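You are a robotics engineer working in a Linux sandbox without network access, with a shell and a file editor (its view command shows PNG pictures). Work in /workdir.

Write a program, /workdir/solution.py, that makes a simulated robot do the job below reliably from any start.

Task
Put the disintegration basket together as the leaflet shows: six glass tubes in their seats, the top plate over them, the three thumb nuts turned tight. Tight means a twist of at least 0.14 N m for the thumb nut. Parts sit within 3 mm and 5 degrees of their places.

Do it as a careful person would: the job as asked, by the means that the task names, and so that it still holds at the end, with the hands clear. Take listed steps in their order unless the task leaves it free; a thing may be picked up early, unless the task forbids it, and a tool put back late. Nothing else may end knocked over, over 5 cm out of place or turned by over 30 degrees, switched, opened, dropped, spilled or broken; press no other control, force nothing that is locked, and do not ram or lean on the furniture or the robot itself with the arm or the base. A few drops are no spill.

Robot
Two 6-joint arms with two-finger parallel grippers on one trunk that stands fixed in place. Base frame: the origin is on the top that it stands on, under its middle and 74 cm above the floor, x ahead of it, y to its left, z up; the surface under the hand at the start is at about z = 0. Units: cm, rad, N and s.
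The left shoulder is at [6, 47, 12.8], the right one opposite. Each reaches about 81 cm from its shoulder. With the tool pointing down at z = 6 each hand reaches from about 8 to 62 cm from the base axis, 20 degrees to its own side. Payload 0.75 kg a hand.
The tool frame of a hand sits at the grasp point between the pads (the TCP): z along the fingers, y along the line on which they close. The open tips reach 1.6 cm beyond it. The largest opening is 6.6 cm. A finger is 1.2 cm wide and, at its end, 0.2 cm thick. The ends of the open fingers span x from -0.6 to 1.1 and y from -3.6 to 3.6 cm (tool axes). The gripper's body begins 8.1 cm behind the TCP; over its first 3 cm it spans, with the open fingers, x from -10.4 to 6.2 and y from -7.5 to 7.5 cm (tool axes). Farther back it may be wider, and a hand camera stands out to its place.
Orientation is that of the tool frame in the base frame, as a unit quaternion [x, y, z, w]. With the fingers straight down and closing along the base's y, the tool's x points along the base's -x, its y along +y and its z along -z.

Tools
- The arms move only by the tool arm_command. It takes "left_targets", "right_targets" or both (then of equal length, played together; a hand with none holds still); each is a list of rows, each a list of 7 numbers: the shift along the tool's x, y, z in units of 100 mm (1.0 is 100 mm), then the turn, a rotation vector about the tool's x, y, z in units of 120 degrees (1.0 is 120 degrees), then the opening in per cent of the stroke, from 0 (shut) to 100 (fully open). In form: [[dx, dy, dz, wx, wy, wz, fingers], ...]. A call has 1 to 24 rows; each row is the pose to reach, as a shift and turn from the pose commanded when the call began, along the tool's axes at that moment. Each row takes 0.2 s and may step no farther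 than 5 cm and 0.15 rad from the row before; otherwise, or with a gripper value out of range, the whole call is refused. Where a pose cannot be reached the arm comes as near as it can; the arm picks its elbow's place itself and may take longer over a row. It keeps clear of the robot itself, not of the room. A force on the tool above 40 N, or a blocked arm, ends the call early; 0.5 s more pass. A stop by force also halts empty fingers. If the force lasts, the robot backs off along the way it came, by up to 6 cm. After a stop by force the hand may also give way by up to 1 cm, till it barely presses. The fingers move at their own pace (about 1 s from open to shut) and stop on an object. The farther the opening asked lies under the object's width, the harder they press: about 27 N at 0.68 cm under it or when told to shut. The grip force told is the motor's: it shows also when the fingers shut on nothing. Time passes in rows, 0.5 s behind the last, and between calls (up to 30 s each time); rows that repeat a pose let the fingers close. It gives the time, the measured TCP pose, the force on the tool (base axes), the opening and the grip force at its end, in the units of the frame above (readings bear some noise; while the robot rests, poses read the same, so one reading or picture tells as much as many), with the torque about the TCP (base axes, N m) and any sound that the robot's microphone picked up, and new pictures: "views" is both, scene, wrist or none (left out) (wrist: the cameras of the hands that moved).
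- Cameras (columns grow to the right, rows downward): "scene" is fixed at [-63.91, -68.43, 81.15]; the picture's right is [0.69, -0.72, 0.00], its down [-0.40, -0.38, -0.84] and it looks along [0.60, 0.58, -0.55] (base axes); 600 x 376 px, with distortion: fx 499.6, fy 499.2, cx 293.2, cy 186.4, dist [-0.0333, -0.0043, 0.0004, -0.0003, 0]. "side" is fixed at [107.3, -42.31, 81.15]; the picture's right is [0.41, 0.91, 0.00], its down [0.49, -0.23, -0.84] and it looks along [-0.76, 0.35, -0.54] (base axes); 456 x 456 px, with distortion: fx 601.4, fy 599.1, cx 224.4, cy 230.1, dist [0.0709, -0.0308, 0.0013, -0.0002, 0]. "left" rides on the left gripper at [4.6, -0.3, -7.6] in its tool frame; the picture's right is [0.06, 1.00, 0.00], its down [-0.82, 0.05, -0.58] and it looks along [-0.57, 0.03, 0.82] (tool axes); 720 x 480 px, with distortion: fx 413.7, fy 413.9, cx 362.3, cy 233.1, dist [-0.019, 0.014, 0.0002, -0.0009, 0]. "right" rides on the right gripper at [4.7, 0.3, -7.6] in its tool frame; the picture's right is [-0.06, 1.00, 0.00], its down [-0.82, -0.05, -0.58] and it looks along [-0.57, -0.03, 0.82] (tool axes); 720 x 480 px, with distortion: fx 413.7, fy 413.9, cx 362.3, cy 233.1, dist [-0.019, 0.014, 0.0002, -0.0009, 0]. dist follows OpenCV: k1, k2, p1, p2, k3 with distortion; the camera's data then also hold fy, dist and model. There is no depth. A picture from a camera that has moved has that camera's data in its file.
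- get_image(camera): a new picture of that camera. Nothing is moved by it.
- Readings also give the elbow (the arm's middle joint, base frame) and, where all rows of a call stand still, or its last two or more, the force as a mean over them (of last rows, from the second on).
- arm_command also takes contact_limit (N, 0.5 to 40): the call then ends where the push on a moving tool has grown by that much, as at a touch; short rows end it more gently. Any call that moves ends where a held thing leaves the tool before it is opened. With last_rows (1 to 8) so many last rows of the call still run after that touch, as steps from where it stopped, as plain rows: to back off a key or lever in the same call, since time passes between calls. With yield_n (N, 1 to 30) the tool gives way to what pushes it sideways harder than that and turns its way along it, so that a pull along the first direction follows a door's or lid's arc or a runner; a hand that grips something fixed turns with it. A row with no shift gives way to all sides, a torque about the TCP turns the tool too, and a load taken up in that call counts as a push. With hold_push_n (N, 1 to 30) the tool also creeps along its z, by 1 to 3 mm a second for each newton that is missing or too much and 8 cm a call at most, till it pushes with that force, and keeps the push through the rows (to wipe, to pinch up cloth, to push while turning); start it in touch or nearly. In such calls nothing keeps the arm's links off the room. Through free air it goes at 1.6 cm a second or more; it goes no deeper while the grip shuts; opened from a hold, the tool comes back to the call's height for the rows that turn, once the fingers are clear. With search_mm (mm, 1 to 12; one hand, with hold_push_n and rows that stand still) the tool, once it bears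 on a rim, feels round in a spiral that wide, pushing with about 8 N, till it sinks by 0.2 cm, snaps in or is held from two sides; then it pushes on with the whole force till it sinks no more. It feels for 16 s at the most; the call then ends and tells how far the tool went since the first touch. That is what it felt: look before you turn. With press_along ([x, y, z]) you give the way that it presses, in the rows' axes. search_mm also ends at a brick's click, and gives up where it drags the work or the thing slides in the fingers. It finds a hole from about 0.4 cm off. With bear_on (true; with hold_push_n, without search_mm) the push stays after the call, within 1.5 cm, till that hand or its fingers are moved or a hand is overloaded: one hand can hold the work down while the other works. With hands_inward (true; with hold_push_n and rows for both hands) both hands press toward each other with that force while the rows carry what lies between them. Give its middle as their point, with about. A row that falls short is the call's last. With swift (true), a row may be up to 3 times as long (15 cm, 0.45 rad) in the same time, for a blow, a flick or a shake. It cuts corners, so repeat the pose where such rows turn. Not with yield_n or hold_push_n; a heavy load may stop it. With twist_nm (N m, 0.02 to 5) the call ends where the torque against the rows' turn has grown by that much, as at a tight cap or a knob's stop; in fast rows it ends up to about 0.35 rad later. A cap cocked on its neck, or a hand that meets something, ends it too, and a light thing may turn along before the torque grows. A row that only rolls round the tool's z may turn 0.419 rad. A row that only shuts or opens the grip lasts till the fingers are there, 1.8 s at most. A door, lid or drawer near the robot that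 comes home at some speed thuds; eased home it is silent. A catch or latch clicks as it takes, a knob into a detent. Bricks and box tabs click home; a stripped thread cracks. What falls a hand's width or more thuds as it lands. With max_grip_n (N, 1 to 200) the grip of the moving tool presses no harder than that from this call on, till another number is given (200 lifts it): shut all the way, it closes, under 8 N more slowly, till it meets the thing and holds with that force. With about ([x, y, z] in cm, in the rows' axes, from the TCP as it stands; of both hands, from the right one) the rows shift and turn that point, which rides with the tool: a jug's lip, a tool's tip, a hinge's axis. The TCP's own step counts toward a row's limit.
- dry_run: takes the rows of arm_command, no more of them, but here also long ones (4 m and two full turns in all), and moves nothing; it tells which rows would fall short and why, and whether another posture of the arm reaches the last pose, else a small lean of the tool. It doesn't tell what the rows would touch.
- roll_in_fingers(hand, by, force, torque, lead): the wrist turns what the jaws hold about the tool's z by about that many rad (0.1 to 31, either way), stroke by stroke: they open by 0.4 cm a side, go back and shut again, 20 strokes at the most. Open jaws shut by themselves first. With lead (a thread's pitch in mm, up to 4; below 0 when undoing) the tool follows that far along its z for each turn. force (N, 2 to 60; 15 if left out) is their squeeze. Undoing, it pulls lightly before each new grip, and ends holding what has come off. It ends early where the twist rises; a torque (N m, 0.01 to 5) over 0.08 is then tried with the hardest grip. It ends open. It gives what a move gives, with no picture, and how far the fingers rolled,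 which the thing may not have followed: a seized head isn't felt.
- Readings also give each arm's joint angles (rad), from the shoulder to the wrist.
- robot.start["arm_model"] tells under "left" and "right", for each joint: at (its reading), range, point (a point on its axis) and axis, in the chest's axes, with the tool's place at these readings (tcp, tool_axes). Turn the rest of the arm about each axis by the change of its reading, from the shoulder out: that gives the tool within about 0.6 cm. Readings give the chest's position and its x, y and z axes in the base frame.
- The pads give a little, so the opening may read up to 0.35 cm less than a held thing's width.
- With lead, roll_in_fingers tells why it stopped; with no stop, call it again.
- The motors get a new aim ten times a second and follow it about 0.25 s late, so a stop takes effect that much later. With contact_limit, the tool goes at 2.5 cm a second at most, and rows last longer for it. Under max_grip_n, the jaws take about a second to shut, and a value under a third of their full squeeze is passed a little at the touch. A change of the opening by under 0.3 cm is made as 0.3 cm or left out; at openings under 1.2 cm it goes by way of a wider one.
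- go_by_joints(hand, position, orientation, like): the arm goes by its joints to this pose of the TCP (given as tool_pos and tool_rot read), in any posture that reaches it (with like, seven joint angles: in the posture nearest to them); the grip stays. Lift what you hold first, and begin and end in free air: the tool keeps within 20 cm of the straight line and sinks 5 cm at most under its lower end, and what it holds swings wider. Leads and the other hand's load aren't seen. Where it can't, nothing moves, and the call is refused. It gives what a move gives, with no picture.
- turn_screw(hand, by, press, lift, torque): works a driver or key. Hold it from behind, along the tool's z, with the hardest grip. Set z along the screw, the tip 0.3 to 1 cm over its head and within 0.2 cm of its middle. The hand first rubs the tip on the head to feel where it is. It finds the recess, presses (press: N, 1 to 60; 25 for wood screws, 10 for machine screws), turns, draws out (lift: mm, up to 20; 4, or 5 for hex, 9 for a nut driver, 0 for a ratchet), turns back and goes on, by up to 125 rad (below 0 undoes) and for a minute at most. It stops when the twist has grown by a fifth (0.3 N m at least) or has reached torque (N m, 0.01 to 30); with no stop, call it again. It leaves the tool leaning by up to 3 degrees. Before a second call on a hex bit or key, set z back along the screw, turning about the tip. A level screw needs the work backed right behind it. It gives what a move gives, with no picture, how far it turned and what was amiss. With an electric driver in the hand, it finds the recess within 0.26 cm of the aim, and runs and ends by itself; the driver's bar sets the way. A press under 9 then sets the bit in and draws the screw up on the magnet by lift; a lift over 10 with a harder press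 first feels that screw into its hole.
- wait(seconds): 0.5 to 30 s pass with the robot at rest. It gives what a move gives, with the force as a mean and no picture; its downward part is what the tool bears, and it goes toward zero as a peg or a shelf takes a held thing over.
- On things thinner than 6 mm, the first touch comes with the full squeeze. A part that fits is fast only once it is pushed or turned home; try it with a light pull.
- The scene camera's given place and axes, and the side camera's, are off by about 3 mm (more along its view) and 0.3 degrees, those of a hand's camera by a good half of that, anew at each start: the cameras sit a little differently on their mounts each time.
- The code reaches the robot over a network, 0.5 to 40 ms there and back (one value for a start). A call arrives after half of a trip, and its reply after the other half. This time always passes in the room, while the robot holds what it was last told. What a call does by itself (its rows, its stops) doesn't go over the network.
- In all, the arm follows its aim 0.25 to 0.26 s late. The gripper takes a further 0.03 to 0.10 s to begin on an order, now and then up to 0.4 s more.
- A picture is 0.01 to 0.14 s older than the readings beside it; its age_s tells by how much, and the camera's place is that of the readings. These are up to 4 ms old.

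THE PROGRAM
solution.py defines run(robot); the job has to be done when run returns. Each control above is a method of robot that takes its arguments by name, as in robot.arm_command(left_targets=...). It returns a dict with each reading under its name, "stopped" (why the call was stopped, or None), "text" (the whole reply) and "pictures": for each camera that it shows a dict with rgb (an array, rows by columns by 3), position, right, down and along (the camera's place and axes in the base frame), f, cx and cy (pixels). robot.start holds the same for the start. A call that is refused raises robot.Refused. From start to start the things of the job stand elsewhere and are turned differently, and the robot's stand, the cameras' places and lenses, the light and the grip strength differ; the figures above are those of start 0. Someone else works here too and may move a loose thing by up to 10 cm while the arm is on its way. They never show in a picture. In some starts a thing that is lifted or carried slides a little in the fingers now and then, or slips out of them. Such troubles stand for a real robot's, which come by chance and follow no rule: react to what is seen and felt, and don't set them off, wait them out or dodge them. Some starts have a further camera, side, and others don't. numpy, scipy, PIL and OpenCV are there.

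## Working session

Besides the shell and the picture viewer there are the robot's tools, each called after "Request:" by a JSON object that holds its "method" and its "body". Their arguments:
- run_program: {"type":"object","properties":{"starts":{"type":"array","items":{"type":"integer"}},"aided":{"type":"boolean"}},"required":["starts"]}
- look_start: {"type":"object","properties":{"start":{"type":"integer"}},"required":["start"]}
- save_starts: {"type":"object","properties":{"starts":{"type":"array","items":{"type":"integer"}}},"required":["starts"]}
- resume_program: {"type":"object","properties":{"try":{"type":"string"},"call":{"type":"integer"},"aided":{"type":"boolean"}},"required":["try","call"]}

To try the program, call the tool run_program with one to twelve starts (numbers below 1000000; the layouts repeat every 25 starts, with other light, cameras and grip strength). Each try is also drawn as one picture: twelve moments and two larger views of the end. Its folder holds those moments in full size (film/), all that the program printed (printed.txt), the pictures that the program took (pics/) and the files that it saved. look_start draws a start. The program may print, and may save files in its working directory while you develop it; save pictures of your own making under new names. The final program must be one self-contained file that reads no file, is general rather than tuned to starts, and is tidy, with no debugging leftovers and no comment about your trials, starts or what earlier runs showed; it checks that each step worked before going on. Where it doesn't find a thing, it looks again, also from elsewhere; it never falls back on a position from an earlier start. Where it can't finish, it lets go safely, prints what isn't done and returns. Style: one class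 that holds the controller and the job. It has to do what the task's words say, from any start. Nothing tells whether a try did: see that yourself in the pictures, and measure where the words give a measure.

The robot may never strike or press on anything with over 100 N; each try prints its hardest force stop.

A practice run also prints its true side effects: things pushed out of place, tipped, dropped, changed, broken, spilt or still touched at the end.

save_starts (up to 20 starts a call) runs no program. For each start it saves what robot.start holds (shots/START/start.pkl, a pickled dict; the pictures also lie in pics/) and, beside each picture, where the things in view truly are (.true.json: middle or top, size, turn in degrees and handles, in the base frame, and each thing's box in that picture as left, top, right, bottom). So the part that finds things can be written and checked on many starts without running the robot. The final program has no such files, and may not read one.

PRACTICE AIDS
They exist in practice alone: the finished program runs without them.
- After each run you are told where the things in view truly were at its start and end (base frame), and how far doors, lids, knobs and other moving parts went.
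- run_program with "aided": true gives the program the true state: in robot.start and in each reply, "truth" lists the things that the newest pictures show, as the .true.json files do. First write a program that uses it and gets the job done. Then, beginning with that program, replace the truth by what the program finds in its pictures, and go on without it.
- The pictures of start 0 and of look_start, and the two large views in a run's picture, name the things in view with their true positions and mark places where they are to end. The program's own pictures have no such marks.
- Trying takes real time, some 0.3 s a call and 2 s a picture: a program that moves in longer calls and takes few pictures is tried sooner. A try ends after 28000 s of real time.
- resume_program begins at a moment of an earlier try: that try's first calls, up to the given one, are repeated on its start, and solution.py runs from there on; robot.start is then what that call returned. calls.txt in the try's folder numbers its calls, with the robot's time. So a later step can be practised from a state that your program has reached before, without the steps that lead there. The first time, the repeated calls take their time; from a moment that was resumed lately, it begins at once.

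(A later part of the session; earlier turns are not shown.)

```bash
cd /workdir; cat src/p6_seeing.py
```

```text
    # -------------------------------------------------------------------------------- looking

    def look(self, hand):
        """A new picture of the hand's camera, with the calibrated pose of the camera."""
        arm = self.arms[hand]
        view = make_view(self.robot.get_image(camera=hand)['pictures'][hand])
        q = inverse(arm.chain, view.pose @ inv(arm.given_mount), arm.q)
        if q is not None:
            arm.q = q
        view.hand, view.q, view.opening = hand, arm.q.copy(), arm.opening
        return self.place_view(view)

    def place_view(self, view):
        view.mount = self.mount(view.hand)
        view.tool = self.tool(view.hand, view.q)
        view.pose = view.tool @ view.mount
        return view

    def viewpoint(self, hand, target, distance, yaw, pitch=0.0, angle=0.42):
        """The tool pose that shows target at this distance, angle away from the tool's z."""
        R = downward(yaw, pitch)
        sight = R @ (-np.sin(angle), 0, np.cos(angle))
        return pose(R, np.asarray(target) - distance * sight - R @ self.mount(hand)[:3, 3])

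    def observe(self, hand, target, distance, swing=0.0, pitch=0.0, angle=0.42, opening=STROKE):
        """Take a picture of target from as near to the wished viewpoint as there is room; None if there is none."""
        arm = self.arms[hand]
        opening = None if arm.load else opening
        skin, solids = self.skin(hand, opening), self.obstacles(hand)
        changes = itertools.product((0, 0.5, -0.5, 1.0, -1.0, 1.6, -1.6, 2.4, -2.4), (0, -0.2, 0.2, -0.4, 0.4, -0.65), (0, 3, 7))
        for turned, tipped, farther in sorted(changes, key=lambda c: abs(c[0]) + 2 * abs(c[1]) + 0.25 * c[2]):
            yaw = self.outward(hand, target) + swing + turned
            q = self.solve(hand, self.viewpoint(hand, target, distance + farther, yaw, pitch + tipped, angle), spare=0.15)
            if q is not None and self.room(hand, [q], skin, solids) > 0.7:
                self.travel(hand, q, opening)
                return self.look(hand)
        return None

    # --------------------------------------------------------------------------- calibration

    def calibrate(self):
        """Calibrate both arms on pictures of the frame, again if it has moved meanwhile."""
        for hand in HANDS:
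            self.travel(hand, self.home(hand), STROKE)
        for attempt in range(3):
            sightings = []
            for hand in HANDS:
                sightings += self.sight_frame(hand, sightings, 0.25 * attempt)
                self.park(hand)
            place, misfit = self.adjust_arms(sightings)
            if misfit < 1.3:
                break
        self.basket = Record(kind='basket', pose=place, filled=set(), capped=False, nuts=set(), tight=set())

    def sight_frame(self, hand, earlier, swing):
        """Fitted pictures of the frame from all round."""
        side = np.sign(self.shoulder(hand)[1])
        views, sightings = [], []
        guess = earlier[-1].pose if earlier else None
        for spot in ((20, 0, 1), (20, 8 * side, 1), (20, -8 * side, 1), (12, 0, 1), (28, 0, 1)):
            view = self.observe(hand, spot if guess is None else guess[:3, 3], 30, swing, 0.1)
            fit = view and find_disc(view, 'frame', (2, -24, 40, 24))
            if fit:
                break
        else:
            raise Trouble('the basket frame was not found')
        guess = fit.pose if guess is None else guess
        for turned, pitch, distance in ((0, 0, 23), (1.2, 0, 22), (0.6, -0.35, 24), (0, 0.3, 21), (-0.6, -0.35, 24),
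                                        (-1.3, 0, 22), (0, -0.45, 27), (None, 0, 0)):
            if fit:
                thirds = round(wrap(heading(guess[:3, 0]) - heading(fit.pose[:3, 0])) / (2 * np.pi / 3))
                fit = fit_model([view], fit.pose @ flat_pose(0, 0, 0, thirds * 2 * np.pi / 3), frame_edges, (2, 2))
                spread = inv(fit.information) + np.diag([0.0015] * 3 + [0.03] * 3) ** 2
                sightings.append(Record(hand=hand, q=view.q, pose=fit.pose, seen=inv(view.pose) @ fit.pose,
                                        weight=np.linalg.cholesky(inv(spread)).T))
                views.append(view)
            if turned is not None:
                centre = sightings[-1].pose[:3, 3] * (1, 1, 0) + Z
                view = self.observe(hand, centre, distance, side * turned + swing, pitch, 0.45)
                fit = view and find_disc(view, 'frame', around(centre, 9))
        self.arms[hand].tip_seen = see_fingertips(views)
        return sightings

    def adjust_arms(self, sightings):
        """Find each arm's joint offsets and camera mount that make all sightings agree; gives the frame's pose."""
        guess = sightings[-1].pose
        spread = np.array([0.04, 0.015, 0.015, 0.06, 0.03, 0.05] + [0.003] * 3 + [0.15] * 3)

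        def place(x):
            return flat_pose(guess[0, 3] + x[24], guess[1, 3] + x[25], 0, heading(guess[:3, 0]) + x[26])

        def misfit(x):
            out = []
            for k, (hand, arm) in enumerate(self.arms.items()):
                errors = x[12 * k:12 * k + 12]
                mount = arm.given_mount @ nudge(errors[6:])
                for s in sightings:
                    if s.hand == hand:
                        seen = forward(arm.chain, s.q + errors[:6])[0] @ mount @ s.seen
                        out.append(s.weight @ difference(inv(seen) @ place(x), np.eye(4)))
                out.append(errors / spread)
                if arm.tip_seen is not None:
                    out.append((apply(mount, arm.tip_seen) - (PAD_X, 0, TIP)) / 0.01)
            return np.concatenate(out)

        scale = np.r_[spread, spread, 1, 1, 0.05]
        x = least_squares(misfit, np.zeros(27), x_scale=scale, max_nfev=5).x
        result = least_squares(misfit, x, x_scale=scale, loss='soft_l1', f_scale=2.0, max_nfev=5)
        for k, arm in enumerate(self.arms.values()):
            arm.offsets, arm.mount_error = result.x[12 * k:12 * k + 6], result.x[12 * k + 6:12 * k + 12]
        return place(result.x), np.sqrt(np.mean(result.fun ** 2))


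    # ------------------------------------------------------------------- where the parts are

    def surface(self, point):
        """The spot under the point on the table or on a holder."""
        return np.array([*point[:2], BOARD_TOP * (distances(np.array([(*point[:2], 0.4)]), self.boards)[0] < 0)])

    def stood_up(self, T):
        """The pose set level on its surface if it is nearly so."""
        return pose(align(T[:3, 2], Z) @ T[:3, :3], self.surface(T[:3, 3])) if T[2, 2] > 0.993 else T

    def loose(self, kind):
        return [part for part in self.parts if part.kind == kind]

    def forget(self, part):
        self.parts = [other for other in self.parts if other is not part]

    def survey(self):
        """Look over the whole table and list the loose parts anew."""
        self.unexplored, self.parts, views = UNEXPLORED, [], []
        for hand in HANDS:
            self.park(hand)
        for hand in HANDS:
            side, off = np.sign(self.shoulder(hand)[1]), self.random.uniform(-2, 2, 3) * (1, 1, 0) * bool(self.boards)
            views += [view for x, y, swing in SURVEY if (view := self.observe(hand, off + (x, y * side, 2), 32, swing * side, 0.15))]
            self.park(hand)
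        foot = find_leaflet(views)
        self.leaflet = self.leaflet if foot is None else leaflet_solids(foot, LEAFLET_WIDTH + 5)
        self.boards = find_holders(views)
        self.parts = [self.basket]
        if self.setbacks:
            self.find_basket()
        discs = [cylinder(self.basket.pose, DISC_R, 0, 13)]
        for view in views if not self.basket.capped else ():
            fit = find_disc(view, 'plate', around(on_level(view, view.centre, 1)[0], 13), 0.5)
            if fit and distances(fit.pose[None, :3, 3], discs)[0] > 2:
                self.parts.append(Record(kind='plate', pose=fit.pose))
                discs.append(cylinder(fit.pose, DISC_R, -1, 10))
                break
        if len(self.basket.filled) < 6:
            self.parts += [Record(kind='tube', pose=self.stood_up(T)) for T in find_tubes(views, TABLE_AREA, self.fixtures() + discs)]
        taken = self.fixtures() + discs + [solid for tube in self.loose('tube') for solid in part_solids(tube)]
        spots = [(merit - 0.1 * sum(norm(spot[:2] - blank[:2]) < 1.5 for blank in self.blanks), spot)
                 for spot, merit in nut_candidates(views, TABLE_AREA)
                 if distances(np.array([spot + 1.4 * Z]), taken + [peg for peg in self.boards if peg[15]])[0] > 0.8]
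        for merit, spot in sorted(spots, key=lambda pair: -pair[0])[:3 - len(self.basket.nuts)]:
            self.parts.append(Record(kind='nut', pose=pose(None, self.surface(spot)), merit=merit, expected=None))
        self.unexplored = []

    def find_basket(self):
        """Find the basket afresh, and see which of its seats and studs are taken."""
        basket, views = self.basket, []
        centre = basket.pose[:3, 3] + 4 * Z
        hand = self.nearer_hand(centre)
        for swing in (0, 0.9, -0.9):
            view = self.observe(hand, centre, 30, swing, 0.1)
            for reach, step, yaws in ((2.0, 0.1, range(-30, 31, 5)), (11, 0.2, range(-60, 61, 5))) if view and not views else ():
                fit = locate(view, [basket.pose @ flat_pose(0, 0, 0, yaw) for yaw in np.radians(yaws)], model_of(basket),
                             square_grid(reach, step), SLACK['basket'])
                if fit.score > 0.6:
                    basket.pose, views = fit.pose, [view]
                    break
        if not views:
            raise Trouble('the basket was not found')
        views = [view for swing in (0.5, -0.8) if (view := self.observe(hand, basket.pose[:3, 3] + 6 * Z, 22, swing, 0.2))] or views
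        self.relocate(basket, views[-1])
        if basket.capped:
            basket.nuts = {stud for stud in range(3) if max(nut_on_stud(view, basket, stud).score for view in views) > 0.6}
            basket.tight &= basket.nuts
        else:
            basket.filled = {seat for seat in range(6) if np.mean([tube_in_seat(view, basket, seat) for view in views]) > 0.55}
        self.park(hand)

    def relocate(self, part, view, reach=1.2):
        """Measure a part's place afresh; it has to be near where it was."""
        load = self.arms[view.hand].load
        yaws = (0, 0.08, -0.08) if part.kind in ('basket', 'plate') else (0,)
        fit = locate(beside(view, load) if load else view, [part.pose @ flat_pose(0, 0, 0, yaw) for yaw in yaws],
                     model_of(part), square_grid(reach, 0.08), SLACK[part.kind])
        if fit.score < 0.5 or fit.count < 30:
            raise Trouble(f'the {part.kind} is not where it was')
        part.pose = fit.pose
        return fit

    def see_load(self, view):
        """Measure how the part lies in the fingers; it may have slid along their pads."""
        arm = self.arms[view.hand]
        load = arm.load
        if abs(arm.opening - load.width) > 0.25:
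            raise Trouble(f'the {load.kind} has slipped out')
        slack = {'tube': (0.05, 0.05, 0.001, 0.3, 0.3, 0.1), 'nut': (0.01, 0.01, 0.001, 0.3, 0.3, 0.02), 'plate': FREE}[load.kind]
        across, along = square_grid(0.32, 0.04) @ view.tool[:3, :3].T, square_grid(1.0, 0.08) @ view.tool[:3, [0, 2, 1]].T
        tilted = [view.tool @ pose(turn(tilt * Y), 1.2 * Z) @ pose(None, -1.2 * Z) @ load.held for tilt in np.arange(-0.3, 0.31, 0.03)]
        fit = locate(view, [view.tool @ load.held], model_of(load), across, slack)
        for shifts, enough in ((across, 0.8), (along, 0.62)):
            if fit.score < enough:
                slid = locate(view, tilted, model_of(load), shifts, slack)
                fit = slid if slid.score > fit.score + 0.1 else fit
        if fit.score < 0.45:
            raise Trouble(f'the {load.kind} is not seen in the fingers')
        load.held = inv(view.tool) @ fit.pose
        return fit
```

```bash
cd /workdir; cat src/p1_geometry.py | sed -n 1,60p; grep -n "^def \|^[A-Z_, ]* = " src/p1_geometry.py src/p2_space.py src/p3_vision.py src/p4_finding.py src/p4z_grips.py; cat src/p4z_grips.py; cat dev/trace_.py
```

```text
"""Assemble a disintegration basket: six glass tubes, the top plate, three thumb nuts.

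The arms' readings are off by several degrees, so the program first calibrates each arm on
pictures of the basket frame. Every part is then located with a hand camera by fitting its known
shape to the picture's edges, measured again in the fingers, and checked once it is in place.
Lengths are in cm, angles in rad; poses are 4 x 4 matrices in the base frame.
"""
import itertools
from contextlib import suppress
from types import SimpleNamespace as Record

import cv2
import numpy as np
from numpy.linalg import inv, norm
from scipy.optimize import least_squares
from scipy.spatial.transform import Rotation

HANDS = ('left', 'right')
X, Y, Z = np.eye(3)

# The parts. Frame and top plate share their pattern; z counts from a part's underside.
DISC_R, SEAT_RING, POST_RING = 4.6, 2.88, 3.95
SEAT_ANGLES = np.radians(np.arange(0, 360, 60))
POST_ANGLES = np.radians([90, 210, 330])
FRAME_TOP, SEAT_EDGE, SEAT_FLOOR, SEAT_R = 1.18, 1.06, 0.4, 1.26
POST_R, STUD_R, SHOULDER, POST_TOP = 0.395, 0.24, 7.55, 9.15
PLATE_TOP, HOLE_R, EYE_R, STEM_R, STEM_TOP = 0.6, 1.285, 0.28, 0.595, 4.66
TUBE_R, BORE_R, TUBE_L, TUBE_TOP, TINT_R, BAND = 1.24, 1.05, 7.75, 8.15, 1.1, 0.28
NUT_R, NUT_H, FACE_R, COLLAR_R, COLLAR_H, THREAD_R, MOUTH_R = 0.98, 1.2, 0.9, 0.6, 0.4, 0.277, 0.33
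PLATE_HOLDER, TUBE_HOLDER, BOARD_TOP = (19.0, 12.8), (17.0, 12.0), 0.8
PEGS, PEG_R, PEG_TOP = np.array([(x, y, 0) for x in (-5.8, 0, 5.8) for y in (-2.15, 3.45)]), 0.9, 2.0

# The arms' servos, per joint: half the friction dead band, and the sag per N m of gravity load.
DEAD_BAND = np.array([3.0, 13.0, 4.5, 2.0, 2.5, 2.5]) * 1e-3
SAG = np.array([0.0, 2.7, 2.5, 15.0, 5.0, 0.0]) * 1e-3
JOINTS = [0, 1, 3, 4, 5, 6]
SHOULDER_JOINT = np.arange(6) == 1
TIP, PAD_X, STROKE = 1.6, 0.35, 6.6


# ---------------------------------------------------------------------------------- geometry

def pose(rotation=None, position=(0, 0, 0)):
    T = np.eye(4)
    if rotation is not None:
        T[:3, :3] = rotation
    T[:3, 3] = position
    return T


def turn(vector):
    return cv2.Rodrigues(np.asarray(vector, float))[0]


def turn_vector(rotation):
    return Rotation.from_matrix(rotation).as_rotvec()


def nudge(step):
    """The pose of a small motion given as rotation vector and shift."""
src/p1_geometry.py:18:HANDS = ('left', 'right')
src/p1_geometry.py:19:X, Y, Z = np.eye(3)
src/p1_geometry.py:22:DISC_R, SEAT_RING, POST_RING = 4.6, 2.88, 3.95
src/p1_geometry.py:23:SEAT_ANGLES = np.radians(np.arange(0, 360, 60))
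src/p1_geometry.py:24:POST_ANGLES = np.radians([90, 210, 330])
src/p1_geometry.py:25:FRAME_TOP, SEAT_EDGE, SEAT_FLOOR, SEAT_R = 1.18, 1.06, 0.4, 1.26
src/p1_geometry.py:26:POST_R, STUD_R, SHOULDER, POST_TOP = 0.395, 0.24, 7.55, 9.15
src/p1_geometry.py:27:PLATE_TOP, HOLE_R, EYE_R, STEM_R, STEM_TOP = 0.6, 1.285, 0.28, 0.595, 4.66
src/p1_geometry.py:28:TUBE_R, BORE_R, TUBE_L, TUBE_TOP, TINT_R, BAND = 1.24, 1.05, 7.75, 8.15, 1.1, 0.28
src/p1_geometry.py:29:NUT_R, NUT_H, FACE_R, COLLAR_R, COLLAR_H, THREAD_R, MOUTH_R = 0.98, 1.2, 0.9, 0.6, 0.4, 0.277, 0.33
src/p1_geometry.py:30:PLATE_HOLDER, TUBE_HOLDER, BOARD_TOP = (19.0, 12.8), (17.0, 12.0), 0.8
src/p1_geometry.py:31:PEGS, PEG_R, PEG_TOP = np.array([(x, y, 0) for x in (-5.8, 0, 5.8) for y in (-2.15, 3.45)]), 0.9, 2.0
src/p1_geometry.py:34:DEAD_BAND = np.array([3.0, 13.0, 4.5, 2.0, 2.5, 2.5]) * 1e-3
src/p1_geometry.py:35:SAG = np.array([0.0, 2.7, 2.5, 15.0, 5.0, 0.0]) * 1e-3
src/p1_geometry.py:36:JOINTS = [0, 1, 3, 4, 5, 6]
src/p1_geometry.py:37:SHOULDER_JOINT = np.arange(6) == 1
src/p1_geometry.py:38:TIP, PAD_X, STROKE = 1.6, 0.35, 6.6
src/p1_geometry.py:43:def pose(rotation=None, position=(0, 0, 0)):
src/p1_geometry.py:44:    T = np.eye(4)
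src/p1_geometry.py:51:def turn(vector):
src/p1_geometry.py:55:def turn_vector(rotation):
src/p1_geometry.py:59:def nudge(step):
src/p1_geometry.py:64:def flat_pose(x, y, z, yaw=0.0):
src/p1_geometry.py:68:def shifted(T, shift):
src/p1_geometry.py:72:def apply(T, points):
src/p1_geometry.py:76:def difference(A, B):
src/p1_geometry.py:81:def blend(A, B, share):
src/p1_geometry.py:86:def unit(v):
src/p1_geometry.py:90:def polar(angle, radius=1.0, z=0.0):
src/p1_geometry.py:94:def heading(v):
src/p1_geometry.py:98:def wrap(angle, period=2 * np.pi):
src/p1_geometry.py:102:def nearest_rotation(matrix):
src/p1_geometry.py:107:def align(a, b):
src/p1_geometry.py:115:def axis_pose(position, axis):
src/p1_geometry.py:119:def downward(yaw, pitch=0.0):
src/p1_geometry.py:126:def make_chain(model, chest):
src/p1_geometry.py:135:def forward(chain, q):
src/p1_geometry.py:141:        R = R @ turn(chain.axes[j] * angle)
src/p1_geometry.py:146:def jacobian(T, axes, points):
src/p1_geometry.py:150:def inverse(chain, goal, seed):
src/p1_geometry.py:155:        J = jacobian(T, axes, points)
src/p1_geometry.py:164:def angle_about(axis, a, b):
src/p1_geometry.py:169:def reach_angles(chain, wrist):
src/p1_geometry.py:179:def posture(chain, goal):
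src/p1_geometry.py:194:def gravity_load(chain, q):
src/p2_space.py:5:def block(T, low, high, round_=False):
src/p2_space.py:10:def cylinder(T, radius, low, high):
src/p2_space.py:14:def rod(a, b, radius):
src/p2_space.py:18:def distances(points, solids):
src/p2_space.py:34:def box_surface(low, high, spacing):
src/p2_space.py:39:def cylinder_surface(radius, low, high, spacing=1.2):
src/p2_space.py:45:FINGER_SECTIONS = np.array([(TIP, -0.15, 0.85, 0.0, 0.25), (-2.0, -1.5, 1.65, 0.3, 1.7), (-4.0, -2.8, 2.6, 0.45, 2.7),
src/p2_space.py:47:HAND_BLOCKS = (((-3.2, -7.5, -11), (2.6, 7.5, -7.4)), ((2.6, -1.2, -10), (6.2, 1.2, -7.2)),
src/p2_space.py:51:def finger_points(sections):
src/p2_space.py:56:FINE_SECTIONS = np.array([np.interp([-TIP, -1.1, -0.6, 0.0, 0.7, 1.4, 2.1, 3.0, 4.0, 5.5, 7.4], -FINGER_SECTIONS[:, 0], column)
src/p2_space.py:58:FINGER_HULL, FINGER_SKIN = finger_points(FINGER_SECTIONS), finger_points(FINE_SECTIONS)
src/p2_space.py:59:BODY_SKIN = np.vstack([box_surface(low, high, 2.4) for low, high in HAND_BLOCKS])
src/p2_space.py:62:def hand_points(opening):
src/p2_space.py:68:def arm_solids(chain, q, opening):
src/p2_space.py:76:TABLE = block(pose(), (-200, -200, -20), (200, 200, 0))
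src/p2_space.py:77:MAST = [cylinder(pose(), 5.5, 0, 12.5), rod((0, 0, 11), (-16, 0, 55), 3.0)]
src/p2_space.py:78:LEAFLET_WIDTH, LEAFLET_LENGTH, LEAFLET_LEAN = 42.0, 30.5, np.radians(30)
src/p2_space.py:81:def leaflet_face(foot):
src/p2_space.py:86:def leaflet_solids(foot, width=LEAFLET_WIDTH):
src/p2_space.py:90:def seat_pose(basket, seat):
src/p2_space.py:94:def stud_pose(basket, stud):
src/p2_space.py:99:def part_solids(part):
src/p2_space.py:100:    T = part.pose
src/p2_space.py:114:PART_SKIN = {'tube': cylinder_surface(TUBE_R, 0, TUBE_L),
src/p3_vision.py:4:def make_view(picture):
src/p3_vision.py:13:def blur(image, sigma):
src/p3_vision.py:17:def layers(view):
src/p3_vision.py:24:def to_pixels(view, points):
src/p3_vision.py:35:def project(view, points):
src/p3_vision.py:39:def rays(view, pixels):
src/p3_vision.py:40:    K = np.array([[view.focal[0], 0, view.centre[0]], [0, view.focal[1], view.centre[1]], [0, 0, 1]])
src/p3_vision.py:45:def on_level(view, pixels, z):
src/p3_vision.py:52:def sample(image, pixels, outside=None):
src/p3_vision.py:62:def finger_mask(view):
src/p3_vision.py:74:def prepared(view):
src/p3_vision.py:81:def beside(view, load):
src/p3_vision.py:95:def rim_edges(centre, radius, count, polarity=0, group=0):
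src/p3_vision.py:101:def side_edges(centre, radius, low, high, count, eye, polarity=0, group=0):
src/p3_vision.py:113:def behind(points, eye, centre, radius, low, high):
src/p3_vision.py:123:def near_side(E, eye):
src/p3_vision.py:128:def mouth_edges(centre, eye, count, group=0):
src/p3_vision.py:137:def frame_edges(eye, filled=()):
src/p3_vision.py:141:    E = np.vstack([rim_edges(FRAME_TOP * Z, DISC_R, 90, -1, 0)]
src/p3_vision.py:144:        E = E[~behind(E, eye, post, POST_R + 0.15, FRAME_TOP, POST_TOP + 0.1)]
src/p3_vision.py:145:    E = np.vstack([E] + [side_edges(p, POST_R, 2.2, SHOULDER - 0.4, 10, eye, 0, 2) for p in posts]
src/p3_vision.py:148:        E = E[~behind(E, eye, seats[k], TUBE_R + 0.12, FRAME_TOP, TUBE_TOP + 0.1)]
src/p3_vision.py:152:def plate_edges(eye):
src/p3_vision.py:154:    E = np.vstack([rim_edges(PLATE_TOP * Z, DISC_R + 0.015, 90, -1, 0)]
src/p3_vision.py:157:    E = E[~behind(E, eye, 0 * Z, STEM_R + 0.15, PLATE_TOP, STEM_TOP + 0.1)]
src/p3_vision.py:161:def basket_edges(eye, basket):
src/p3_vision.py:165:    E = plate_edges(eye - SHOULDER * Z)
src/p3_vision.py:171:    E = np.vstack([E[E[:, 10] != 2], under])
src/p3_vision.py:174:        E = E[~behind(E, eye, post, radius, TUBE_TOP - 0.1, top)]
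src/p3_vision.py:176:            E = np.vstack([E, side_edges(post, STUD_R, TUBE_TOP + 0.3, POST_TOP - 0.15, 5, eye, 0, 2)])
src/p3_vision.py:180:def end_arc(z, radius, way, eye, count, polarity=0, group=0):
src/p3_vision.py:182:    E = rim_edges(z * Z, radius, count, polarity, group)
src/p3_vision.py:183:    E = E[near_side(E, eye) * np.sign((eye[2] - z) * way) < -0.35]
src/p3_vision.py:188:def tube_edges(eye):
src/p3_vision.py:200:def nut_edges(eye, dark_hole=True):
src/p3_vision.py:219:def knurl_edges(eye):
src/p3_vision.py:221:    E = np.vstack([rim_edges(z * Z, NUT_R, 60) for z in (COLLAR_H + 0.12, NUT_H - 0.4, NUT_H - 0.12)])
src/p3_vision.py:222:    E = E[near_side(E, eye) > 0.5]
src/p3_vision.py:226:def model_of(part):
src/p3_vision.py:234:def edges_in_picture(view, M, E):
src/p3_vision.py:236:    P = apply(M, E[:, :3])
src/p3_vision.py:244:def edge_strength(view, pixels, normals, polarity, offsets):
src/p3_vision.py:258:def search_edges(view, pixels, normals, polarity, reach):
src/p3_vision.py:270:def visible_edges(view, T, model):
src/p3_vision.py:271:    M = inv(view.pose) @ T
src/p3_vision.py:272:    E = model(inv(M)[:3, 3])
src/p3_vision.py:280:FREE = np.array([0.2, 0.2, 0.2, 5, 5, 5])
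src/p3_vision.py:281:LEVEL = np.array([0.003, 0.003, 0.2, 5, 5, 0.05])
src/p3_vision.py:284:def fit_model(views, T, model, reaches=(6, 4, 3, 2, 2), slack=FREE):
src/p3_vision.py:310:        T = T @ nudge(step)
src/p3_vision.py:317:def edge_field(image, seen, floor):
src/p3_vision.py:324:def slide_model(views, T, model, shifts):
src/p3_vision.py:340:def locate(view, starts, model, shifts, slack):
src/p3_vision.py:347:def square_grid(half, step):
src/p3_vision.py:352:def around(point, half):
src/p3_vision.py:356:def straight_edges(a, b, count, outward, polarity=0, group=0):
src/p3_vision.py:362:def see_fingertips(views):
src/p4_finding.py:5:TABLE_AREA = (-14, -52, 48, 52)
src/p4_finding.py:8:def grid_points(area, step, z=0.0):
src/p4_finding.py:13:def top_down(view, z, area, step):
src/p4_finding.py:20:def steepness(view, points):
src/p4_finding.py:26:def mosaic(views, z, area, step, measure):
src/p4_finding.py:37:def match_edges(field, E, step):
src/p4_finding.py:49:def ring_mean(image, inner, outer, step):
src/p4_finding.py:55:def peaks(merits, area, step, spacing, least, most):
src/p4_finding.py:64:def turned_edges(E, yaw):
src/p4_finding.py:68:def find_leaflet(views, step=0.2):
src/p4_finding.py:86:def blueness(image, seen):
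src/p4_finding.py:91:def roughness(image, _):
src/p4_finding.py:95:def rectangle_edges(length, width):
src/p4_finding.py:100:def find_holders(views, step=0.2):
src/p4_finding.py:119:def nut_candidates(views, area, step=0.125):
src/p4_finding.py:127:def find_disc(view, kind, area, z=0.0, step=0.125):
src/p4_finding.py:145:def tube_candidates(view, area, step=0.125):
src/p4_finding.py:164:def best_views(views, T, model, most):
src/p4_finding.py:167:        M, E, _, _ = visible_edges(prepared(view), T, model)
src/p4_finding.py:173:def fit_together(views, T, model, reaches, slack):
src/p4_finding.py:182:def tube_axis(T, count=7):
src/p4_finding.py:186:def find_tubes(views, area, barred=()):
src/p4_finding.py:214:def collar_glint(views, T):
src/p4_finding.py:219:        E = rim_edges(0.15 * Z, COLLAR_R, 48)
src/p4_finding.py:220:        E = E[(near_side(E, eye) > 0.4) & ~behind(E, eye, 0 * Z, NUT_R + 0.1, COLLAR_H, NUT_H)]
src/p4_finding.py:227:def fit_nut(views, spot, expected=None, reach=1.0):
src/p4_finding.py:251:def tube_in_seat(view, basket, seat):
src/p4_finding.py:258:def nut_on_stud(view, basket, stud):
src/p4z_grips.py:6:ALL_ROUND = np.radians(np.arange(0, 360, 15))
src/p4z_grips.py:7:GRIPPED = {'tube': 2 * TUBE_R - 0.14, 'nut': 2 * NUT_R - 0.14, 'plate': 2 * STEM_R - 0.13}
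src/p4z_grips.py:10:def upright_grips(top, depth, yaws, openings, across=PAD_X, pitch=0.0):
src/p4z_grips.py:17:def over_nut(basket, stud, roll):
src/p4z_grips.py:23:def slanting_grips(part, axis, up, centres, insets, openings):
src/p4z_grips.py:40:def righting_grips(part, righting):


# -------------------------------------------------------------------------------------- grips
# A grip holds the tool's pose, the way back from it to where the hand waits, the opening, and a cost.

ALL_ROUND = np.radians(np.arange(0, 360, 15))
GRIPPED = {'tube': 2 * TUBE_R - 0.14, 'nut': 2 * NUT_R - 0.14, 'plate': 2 * STEM_R - 0.13}


def upright_grips(top, depth, yaws, openings, across=PAD_X, pitch=0.0):
    """Grips along the axis of a round thing, or pitched against it, with the fingertips at this depth under its top."""
    tools = [top @ pose(downward(yaw, pitch), (0.5 - depth) * Z) @ pose(None, (-across, 0, 0.5 - TIP)) for yaw in yaws]
    return [Record(pose=tool, back=-(depth + 2.2) * tool[:3, 2], opening=opening, cost=0.3 * (openings[0] - opening))
            for tool in tools for opening in openings]


def over_nut(basket, stud, roll):
    """The tool's pose with the fingers round the nut on this stud, turned by roll from the middle of a stroke."""
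    nut = stud_pose(basket, stud)[:3, 3]
    return pose(downward(heading(nut - basket.pose[:3, 3]) + roll), nut + (0.5 + TIP) * Z)


def slanting_grips(part, axis, up, centres, insets, openings):
    """Grips across a level axis of the part, with which it can be put down so that its direction up points upward."""
    T, floor = part.pose, (PART_SKIN[part.kind] @ up).min()
    way, hand = T[:3, :3] @ axis, hand_points(openings[0])
    level = unit(np.cross(Z, way))
    grips = []
    for tilt, roll, side, centre, inset in itertools.product(np.radians(np.arange(-58, 63, 7)), (0, 0.3, -0.3), (1, -1), centres, insets):
        y = side * turn(roll * way) @ level
        z = side * np.cos(tilt) * np.cross(y, way) - np.sin(tilt) * way
        tool = pose(np.c_[np.cross(y, z), y, z], apply(T, centre * Z)) @ pose(None, (-PAD_X, 0, inset - TIP))
        spare = (apply(inv(T) @ tool, hand[:, :3]) @ up - floor - hand[:, 3]).min()
        cost = 2 * abs(roll) + (insets[0] - inset) - 3 * min(spare, 0.5) + 6 * max(0.64 + z @ T[:3, :3] @ up, 0)
        grips += [Record(pose=tool, back=-4.0 * z, opening=opening, up=up, cost=cost + 0.3 * (openings[0] - opening))
                  for opening in openings if spare > 0]
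    return grips


def righting_grips(part, righting):
    """Grips on a lying tube or on a nut that is not upright: for a quarter turn if righting, or else to carry it as it lies."""
    if part.kind == 'tube':
        ways = [(way * Z, TUBE_L / 2 + way * np.array([0.3, 1.5, 2.7]), (0.8, 0.45), (3.9, 3.2)) for way in (1, -1)]
    elif part.pose[2, 2] > -0.9:
        ways = [(Z, (0.8, 0.95), (0.45, 0.3), (3.4, 2.8))]
    else:
        ways = [(polar(a), [0.35], [0.45], (3.4, 2.8)) for a in ALL_ROUND]
    return [grip for axis, *sizes in ways for grip in slanting_grips(part, axis, axis if righting else part.pose[2, :3], *sizes)]
"""dev wrapper: logs steps, keeps view records and checkpoints"""
from main import *
from harness import *
import main,re,os,time,traceback,sys,glob
np.set_printoptions(precision=2,suppress=True,linewidth=200)
class Stop(BaseException): pass
class Job(BasketJob):
    steps=0
    def log(s,*a):
        with open('trace.txt','a') as f: print(f'[{s.robot.n+s.robot.base} {s.robot.clock:.0f}s]',*a,file=f)
    def look(s,h):
        v=super().look(h); v.n=s.robot.n+s.robot.base
        a=s.arms[h]; m=Record(**{k:x for k,x in vars(v).items() if k!='rgb'}); m.truth=s.robot.truth; m.load=a.load and Record(**vars(a.load))
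        m.basket=s.basket and pickle.loads(pickle.dumps(s.basket))
        with open('views.pkl','ab') as f: pickle.dump(m,f)
        return v
    def near(s,name,p):
        T=[t for t in s.robot.truth or [] if name in t['name'] and 'holder' not in t['name']]
        if not T: return ''
        t=min(T,key=lambda t:norm(t['centre']-p)); return f"err {p-t['centre']} t{t['tilt']}"
    def centre(s,kind,T): return apply(T,{'tube':TUBE_L/2,'nut':.6,'plate':2.33,'basket':4.575}[kind]*Z)
    def relocate(s,part,view,*a,**k):
        b=part.pose
        try: f=super().relocate(part,view,*a,**k)
        except Trouble: s.log('  relocate FAILED',part.kind,b[:3,3]); raise
        s.log('  see',part.kind,part.pose[:3,3],'d',difference(part.pose,b)[2:]*(57,1,1,1),'%.2f/%d'%(f.score,f.count),s.near({'basket':'frame'}.get(part.kind,part.kind),s.centre(part.kind,part.pose))); return f
    def see_load(s,view):
        l=s.arms[view.hand].load; f=super().see_load(view)
        s.log('  held',l.kind,l.held[:3,3],l.held[:3,2],'%.2f'%f.score,s.near(l.kind,s.centre(l.kind,f.pose))); return f
    def survey(s,*a):
        if s.__dict__.pop('skip',0): return
        s.log('survey'); super().survey(*a)
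        s.log('  found',len(s.boards),[(p.kind[0],*np.round(s.centre(p.kind,p.pose),1).tolist(),float(round(getattr(p,"merit",p.pose[2,2]),2))) for p in s.parts])
    def move(s,h,goal,step=1.0,**o):
        super().move(h,goal,step,**o)
        if o.get('learn') is False: s.log('  press lag',(s.tool(h)-goal)[:3,3],'F',s.arms[h].force)
    def sink(s,h,goal,point,depth):
        n=s.robot.n; q=s.arms[h].q; r=super().sink(h,goal,point,depth)
        s.log('  SUNK %.2f/%.2f'%(r,depth),'calls',s.robot.n-n,'off',(apply(s.tool(h),point)-apply(goal,point))[:2],'F',s.arms[h].force); return r
    def grip(s,h,w,**o):
        r=super().grip(h,w,**o); s.log('  grip',h,'%.2f'%w,'->',r,s.tool(h)[:3,3]); return r
    def next_step(s):
        s.steps+=1; pickle.dump(({k:v for k,v in s.__dict__.items() if k!='robot'},{}),open(f'ck_{s.robot.n+s.robot.base}.pkl','wb'))
        b=s.basket; s.log('STEP',s.steps,sorted(b.filled),b.capped,b.nuts,b.tight,'cpu %.0f'%time.process_time())
        if s.until and s.until(s): raise Stop()
        try: super().next_step()
        except (Trouble,ValueError) as t:
            s.log('TROUBLE',t,[f'{f.name}:{f.lineno}' for f in traceback.extract_tb(t.__traceback__) if 'main' in f.filename][1:]); s.troubles+=1
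            if s.troubles>s.most: raise Stop()
            raise
for name in ('take','set_down','mate','shift_basket','stand_tube','tighten','recover'):
    if hasattr(BasketJob,name):
        def f(s,*a,_n=name,**k):
            s.log(' '+_n,*[x.kind for x in a if hasattr(x,'kind')],*['z %s o %.1f c %.1f'%(x.pose[:3,2],x.opening,x.cost) for x in a if hasattr(x,'back')]); return getattr(BasketJob,_n)(s,*a,**k)
        setattr(Job,name,f)
def go(robot,until=None,most=3,ck=None,cls=Job,first=None):
    R=Proxy(robot); R.base=0; t0=time.time(); cls.until=staticmethod(until) if until else None; cls.most=most; cls.troubles=0
    try:
        if ck:
            j,_=restore(cls,R,ck); j.troubles=0; R.base=int(re.findall(r'ck_(\d+)',ck)[0])
            if first: first(j); raise Stop()
            j.skip=True; j.__dict__.setdefault('setbacks',0)
        else: j=cls(R)
        j.assemble()
    except Stop: pass
    b=j.basket
    print('END',b and (len(b.filled),b.capped,b.nuts,b.tight),'troubles',j.troubles,'calls',R.n,'sim %.0f real %.0f cpu %.0f'%(R.clock,time.time()-t0,time.process_time()))
def _tr(s,stud):
    p=stud_pose(s.basket,stud)[:3,3]
    T=[t for t in s.robot.truth or [] if t['name']=='thumb nut']; F=[t for t in s.robot.truth or [] if 'frame' in t['name'] or t['name']=='basket top plate']
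    t=min(T,key=lambda t:norm(t['centre']-p)) if T else None
    return (t and (t['centre'],t['yaw'],t['tilt'])),[(f['centre'],f['yaw']) for f in F[:1]]
def _centre(s,h,stud,*a,**k):
    r=BasketJob.centre_on_nut(s,h,stud,*a,**k); s.log('  nut height %.2f'%r,_tr(s,stud)); return r
def _stroke(s,h,tw):
    q=s.arms[h].q[5]; r=BasketJob.stroke(s,h,tw); a=s.arms[h]
    s.log('  stroke',r,'ask %.3f twist %.3f turned %.2f'%(tw,a.twist,a.q[5]-q),'open',a.opening); return r
def _note(s,r):
    if hasattr(s,'robot') and hasattr(s.robot,'base'):
        L=[l for l in r.get('text','').split('\n') if any(w in l for w in ('crack','sound','click','hear','thud'))]
        if L: s.log('   TEXT',L)
    return BasketJob.note(s,r)
Job.centre_on_nut=_centre; Job.stroke=_stroke; Job.note=_note
```

```bash
cd /workdir; cat dev/tt.sh; cat dev/e30.py; cat dev/harness.py | head -90; for s in 0 10 13 14 18; do echo == $s; grep -n "TROUBLE" runs/034_start$s/trace.txt | cut -c1-200; done; ls runs/034_start14/*.pkl runs/034_start18/*.pkl runs/034_start0/*.pkl runs/034_start10/*.pkl | xargs -n1 basename | tr '\n' ' '
```

```text
#!/bin/bash
# tt.sh RUN FROM TO : trace between call numbers, without the easy strokes
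awk -v a=$2 -v b=$3 '{n=substr($1,2)+0; if(n>=a&&n<=b)print}' /workdir/runs/$1/trace.txt | grep -vE "stroke False ask 0.210 twist (-|0.0).* open 1.[89]" | cut -c1-${4:-170}
from trace_ import *
def run(robot): go(robot,most=2,ck=open('/workdir/dev/ck.txt').read().strip())
import pickle, time, os
import numpy as np
class Proxy:
    """logs every call; pictures are not kept (they lie in pics/)"""
    def __init__(s,robot,name='log.pkl'):
        s.r=robot; s.start=robot.start; s.Refused=robot.Refused; s.n=0; s.f=open(name,'wb'); s.truth=robot.start.get('truth'); s.t0=time.time(); s.clock=0
        s.put(('start',{},s.slim(robot.start)))
    def slim(s,r):
        r=dict(r)
        if 'pictures' in r: r['pictures']={c:{k:v for k,v in p.items() if k!='rgb'} for c,p in r['pictures'].items()}
        return r
    def put(s,x): pickle.dump(x,s.f); s.f.flush()
    def __getattr__(s,name):
        def call(**k):
            try: r=getattr(s.r,name)(**k)
            except s.Refused as e:
                s.put((name,k,dict(refused=str(e)))); raise
            s.n+=1; s.put((name,k,s.slim(r))); s.clock=r.get('clock',s.clock)
            if r.get('truth'): s.truth=r['truth']
            return r
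        return call
def load(f):
    out=[]
    with open(f,'rb') as h:
        while True:
            try: out.append(pickle.load(h))
            except EOFError: return out
def slimview(v):
    import copy
    v=copy.copy(v)
    for a in ('layers','free','slopes'):
        if hasattr(v,a): delattr(v,a)
    return v
def save(j,R,tag,**extra):
    d={k:v for k,v in j.__dict__.items() if k!='robot'}
    pickle.dump((d,extra),open(f'ck_{tag}.pkl','wb')); print('checkpoint',tag,'call',R.n)
def restore(cls,R,path):
    j=cls.__new__(cls); d,extra=pickle.load(open(path,'rb')); j.__dict__.update(d); j.robot=R
    return j,extra
def overlay(v,T,model,im=None):
    import main,cv2
    im=v.rgb[:,:,::-1].copy() if im is None else im
    M,E,px,n=main.visible_edges(main.prepared(v),T,model)
    if len(E):
        off,ok=main.search_edges(v,px,n,E[:,9],3)
        for p,g in zip(px,ok&(abs(off)<1+.5*(abs(E[:,9])>1))): im[int(round(p[1])),int(round(p[0]))]=(0,255,0) if g else (0,0,255)
    return im
def pack(v):
    import cv2
    v=slimview(v); v.png=cv2.imencode('.png',v.rgb)[1]; del v.rgb; return v
def unpack(v):
    import cv2
    if not hasattr(v,'rgb'): v.rgb=cv2.imdecode(v.png,1)
    return v
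def true_pose(t):
    """pose of a part from its truth record (axis direction unknown for tilted ones)"""
    import main
    c=np.array(t['centre']); h={'basket tube':3.9,'thumb nut':.6,'basket top plate':2.35,'basket frame':4.6}[t['name']]
    R=main.turn(np.radians(t['yaw'])*main.Z)
    return main.pose(R,c-h*main.Z)
def true_foot(L):
    import main
    t=[t for t in L if 'leaf' in t['name']][0]; y=np.radians(t['yaw']+90); c=np.array(t['centre'])*(1,1,0)
    return main.flat_pose(*(c-9.65*main.polar(y)),y)
DATA={s:f'/workdir/runs/017_start{s}' for s in (0,6,15,17)}; DATA.update({s:f'/workdir/runs/018_start{s}' for s in (1,4,10,14,21,22,23,24)})
def views(s,tags=('cal','survey')):
    V=pickle.load(open(DATA[s]+'/views.pkl','rb'))
    return [unpack(v) for v in V if (v.tag if isinstance(v.tag,str) else v.tag[0]) in tags]
def shift(s):
    import lay
    d,_=pickle.load(open(DATA[s]+'/ck_cal.pkl','rb'))
    return np.r_[d['frame'].pose[:2,3]-[t['centre'] for t in lay.layout(s) if t['name']=='basket frame'][0][:2],0]
== 0
244:[727 896s] TROUBLE the fingers missed the nut ['next_nut:1867', 'turn_upright:1687', 'take:1621']
302:[907 1153s] TROUBLE there is no clear way for the arm ['tighten:1948', 'park:1345', 'travel:1332']
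312:[966 1237s] TROUBLE the nut is not where it was ['next_nut:1867', 'turn_upright:1687', 'take:1617', 'reach_for:1603', 'relocate:1544']
322:[1035 1336s] TROUBLE the fingers missed the nut ['next_nut:1867', 'turn_upright:1687', 'take:1621']
332:[1103 1435s] TROUBLE the fingers missed the nut ['next_nut:1867', 'turn_upright:1687', 'take:1621']
== 10
103:[320 386s] TROUBLE stopped in row 5 (left hand): the held thing left the tool; the commanded pose is now the measured one ['next_tube:1829', 'stand_tube:1809', 'turn_upright:1687', 'take:1624', 'm
154:[485 604s] TROUBLE there is no clear way for the arm ['next_nut:1866', 'put_nut_on:1875', 'mate:1712', 'travel:1332']
223:[687 912s] TROUBLE stopped in row 8 (right hand): the held thing left the tool; the commanded pose is now the measured one ['tighten:1944', 'screw:1968', 'stroke:1954', 'roll:1248', 'command:1158'
261:[839 1126s] TROUBLE there is no room to move the basket ['tighten:1932', 'shift_basket:1743']
269:[889 1199s] TROUBLE there is no room to move the basket ['tighten:1932', 'shift_basket:1743']
== 13
166:[499 546s] TROUBLE a nut does not sit on its stud ['next_nut:1866', 'put_nut_on:1883']
179:[573 655s] TROUBLE a nut is not seen on its stud ['tighten:1943', 'centre_on_nut:1917']
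292:[920 1187s] TROUBLE the fingers missed the nut ['tighten:1944', 'screw:1970']
318:[1069 1418s] TROUBLE a nut is not seen on its stud ['tighten:1943', 'centre_on_nut:1917']
380:[1274 1709s] TROUBLE stopped in row 8 (right hand): the held thing left the tool; the commanded pose is now the measured one ['tighten:1944', 'screw:1968', 'stroke:1954', 'roll:1248', 'command:115
== 14
277:[786 1014s] TROUBLE there is no clear way for the arm ['tighten:1948', 'park:1345', 'travel:1332']
520:[1458 2063s] TROUBLE stopped in row 6 (left hand): the held thing left the tool; the commanded pose is now the measured one ['tighten:1944', 'screw:1968', 'stroke:1954', 'roll:1248', 'command:1158
529:[1523 2154s] TROUBLE there is no clear way for the arm ['tighten:1942', 'travel:1332']
538:[1586 2241s] TROUBLE there is no clear way for the arm ['tighten:1942', 'travel:1332']
547:[1645 2324s] TROUBLE there is no clear way for the arm ['tighten:1942', 'travel:1332']
== 18
214:[603 758s] TROUBLE the fingers missed the nut ['tighten:1944', 'screw:1970']
223:[664 858s] TROUBLE there is no clear way for the arm ['tighten:1942', 'travel:1332']
232:[728 947s] TROUBLE there is no clear way for the arm ['tighten:1942', 'travel:1332']
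241:[786 1029s] TROUBLE there is no clear way for the arm ['tighten:1942', 'travel:1332']
250:[850 1117s] TROUBLE there is no clear way for the arm ['tighten:1942', 'travel:1332']
ck_1016.pkl ck_1088.pkl ck_126.pkl ck_160.pkl ck_260.pkl ck_354.pkl ck_384.pkl ck_414.pkl ck_458.pkl ck_509.pkl ck_542.pkl ck_686.pkl ck_709.pkl ck_76.pkl ck_780.pkl ck_809.pkl ck_954.pkl ck_98.pkl log.pkl views.pkl ck_102.pkl ck_132.pkl ck_208.pkl ck_240.pkl ck_270.pkl ck_307.pkl ck_374.pkl ck_397.pkl ck_439.pkl ck_472.pkl ck_543.pkl ck_575.pkl ck_743.pkl ck_76.pkl ck_799.pkl ck_839.pkl ck_889.pkl log.pkl views.pkl ck_1022.pkl ck_1045.pkl ck_1068.pkl ck_1091.pkl ck_1114.pkl ck_1137.pkl ck_1167.pkl ck_1191.pkl ck_1219.pkl ck_124.pkl ck_1243.pkl ck_1273.pkl ck_1514.pkl ck_1576.pkl ck_1639.pkl ck_190.pkl ck_217.pkl ck_248.pkl ck_324.pkl ck_349.pkl ck_383.pkl ck_466.pkl ck_497.pkl ck_645.pkl ck_676.pkl ck_76.pkl ck_833.pkl ck_858.pkl ck_882.pkl ck_905.pkl ck_928.pkl ck_952.pkl ck_976.pkl ck_98.pkl ck_999.pkl log.pkl views.pkl ck_106.pkl ck_138.pkl ck_176.pkl ck_255.pkl ck_280.pkl ck_308.pkl ck_333.pkl ck_387.pkl ck_434.pkl ck_466.pkl ck_658.pkl ck_717.pkl ck_76.pkl ck_781.pkl ck_839.pkl log.pkl views.pkl 
```

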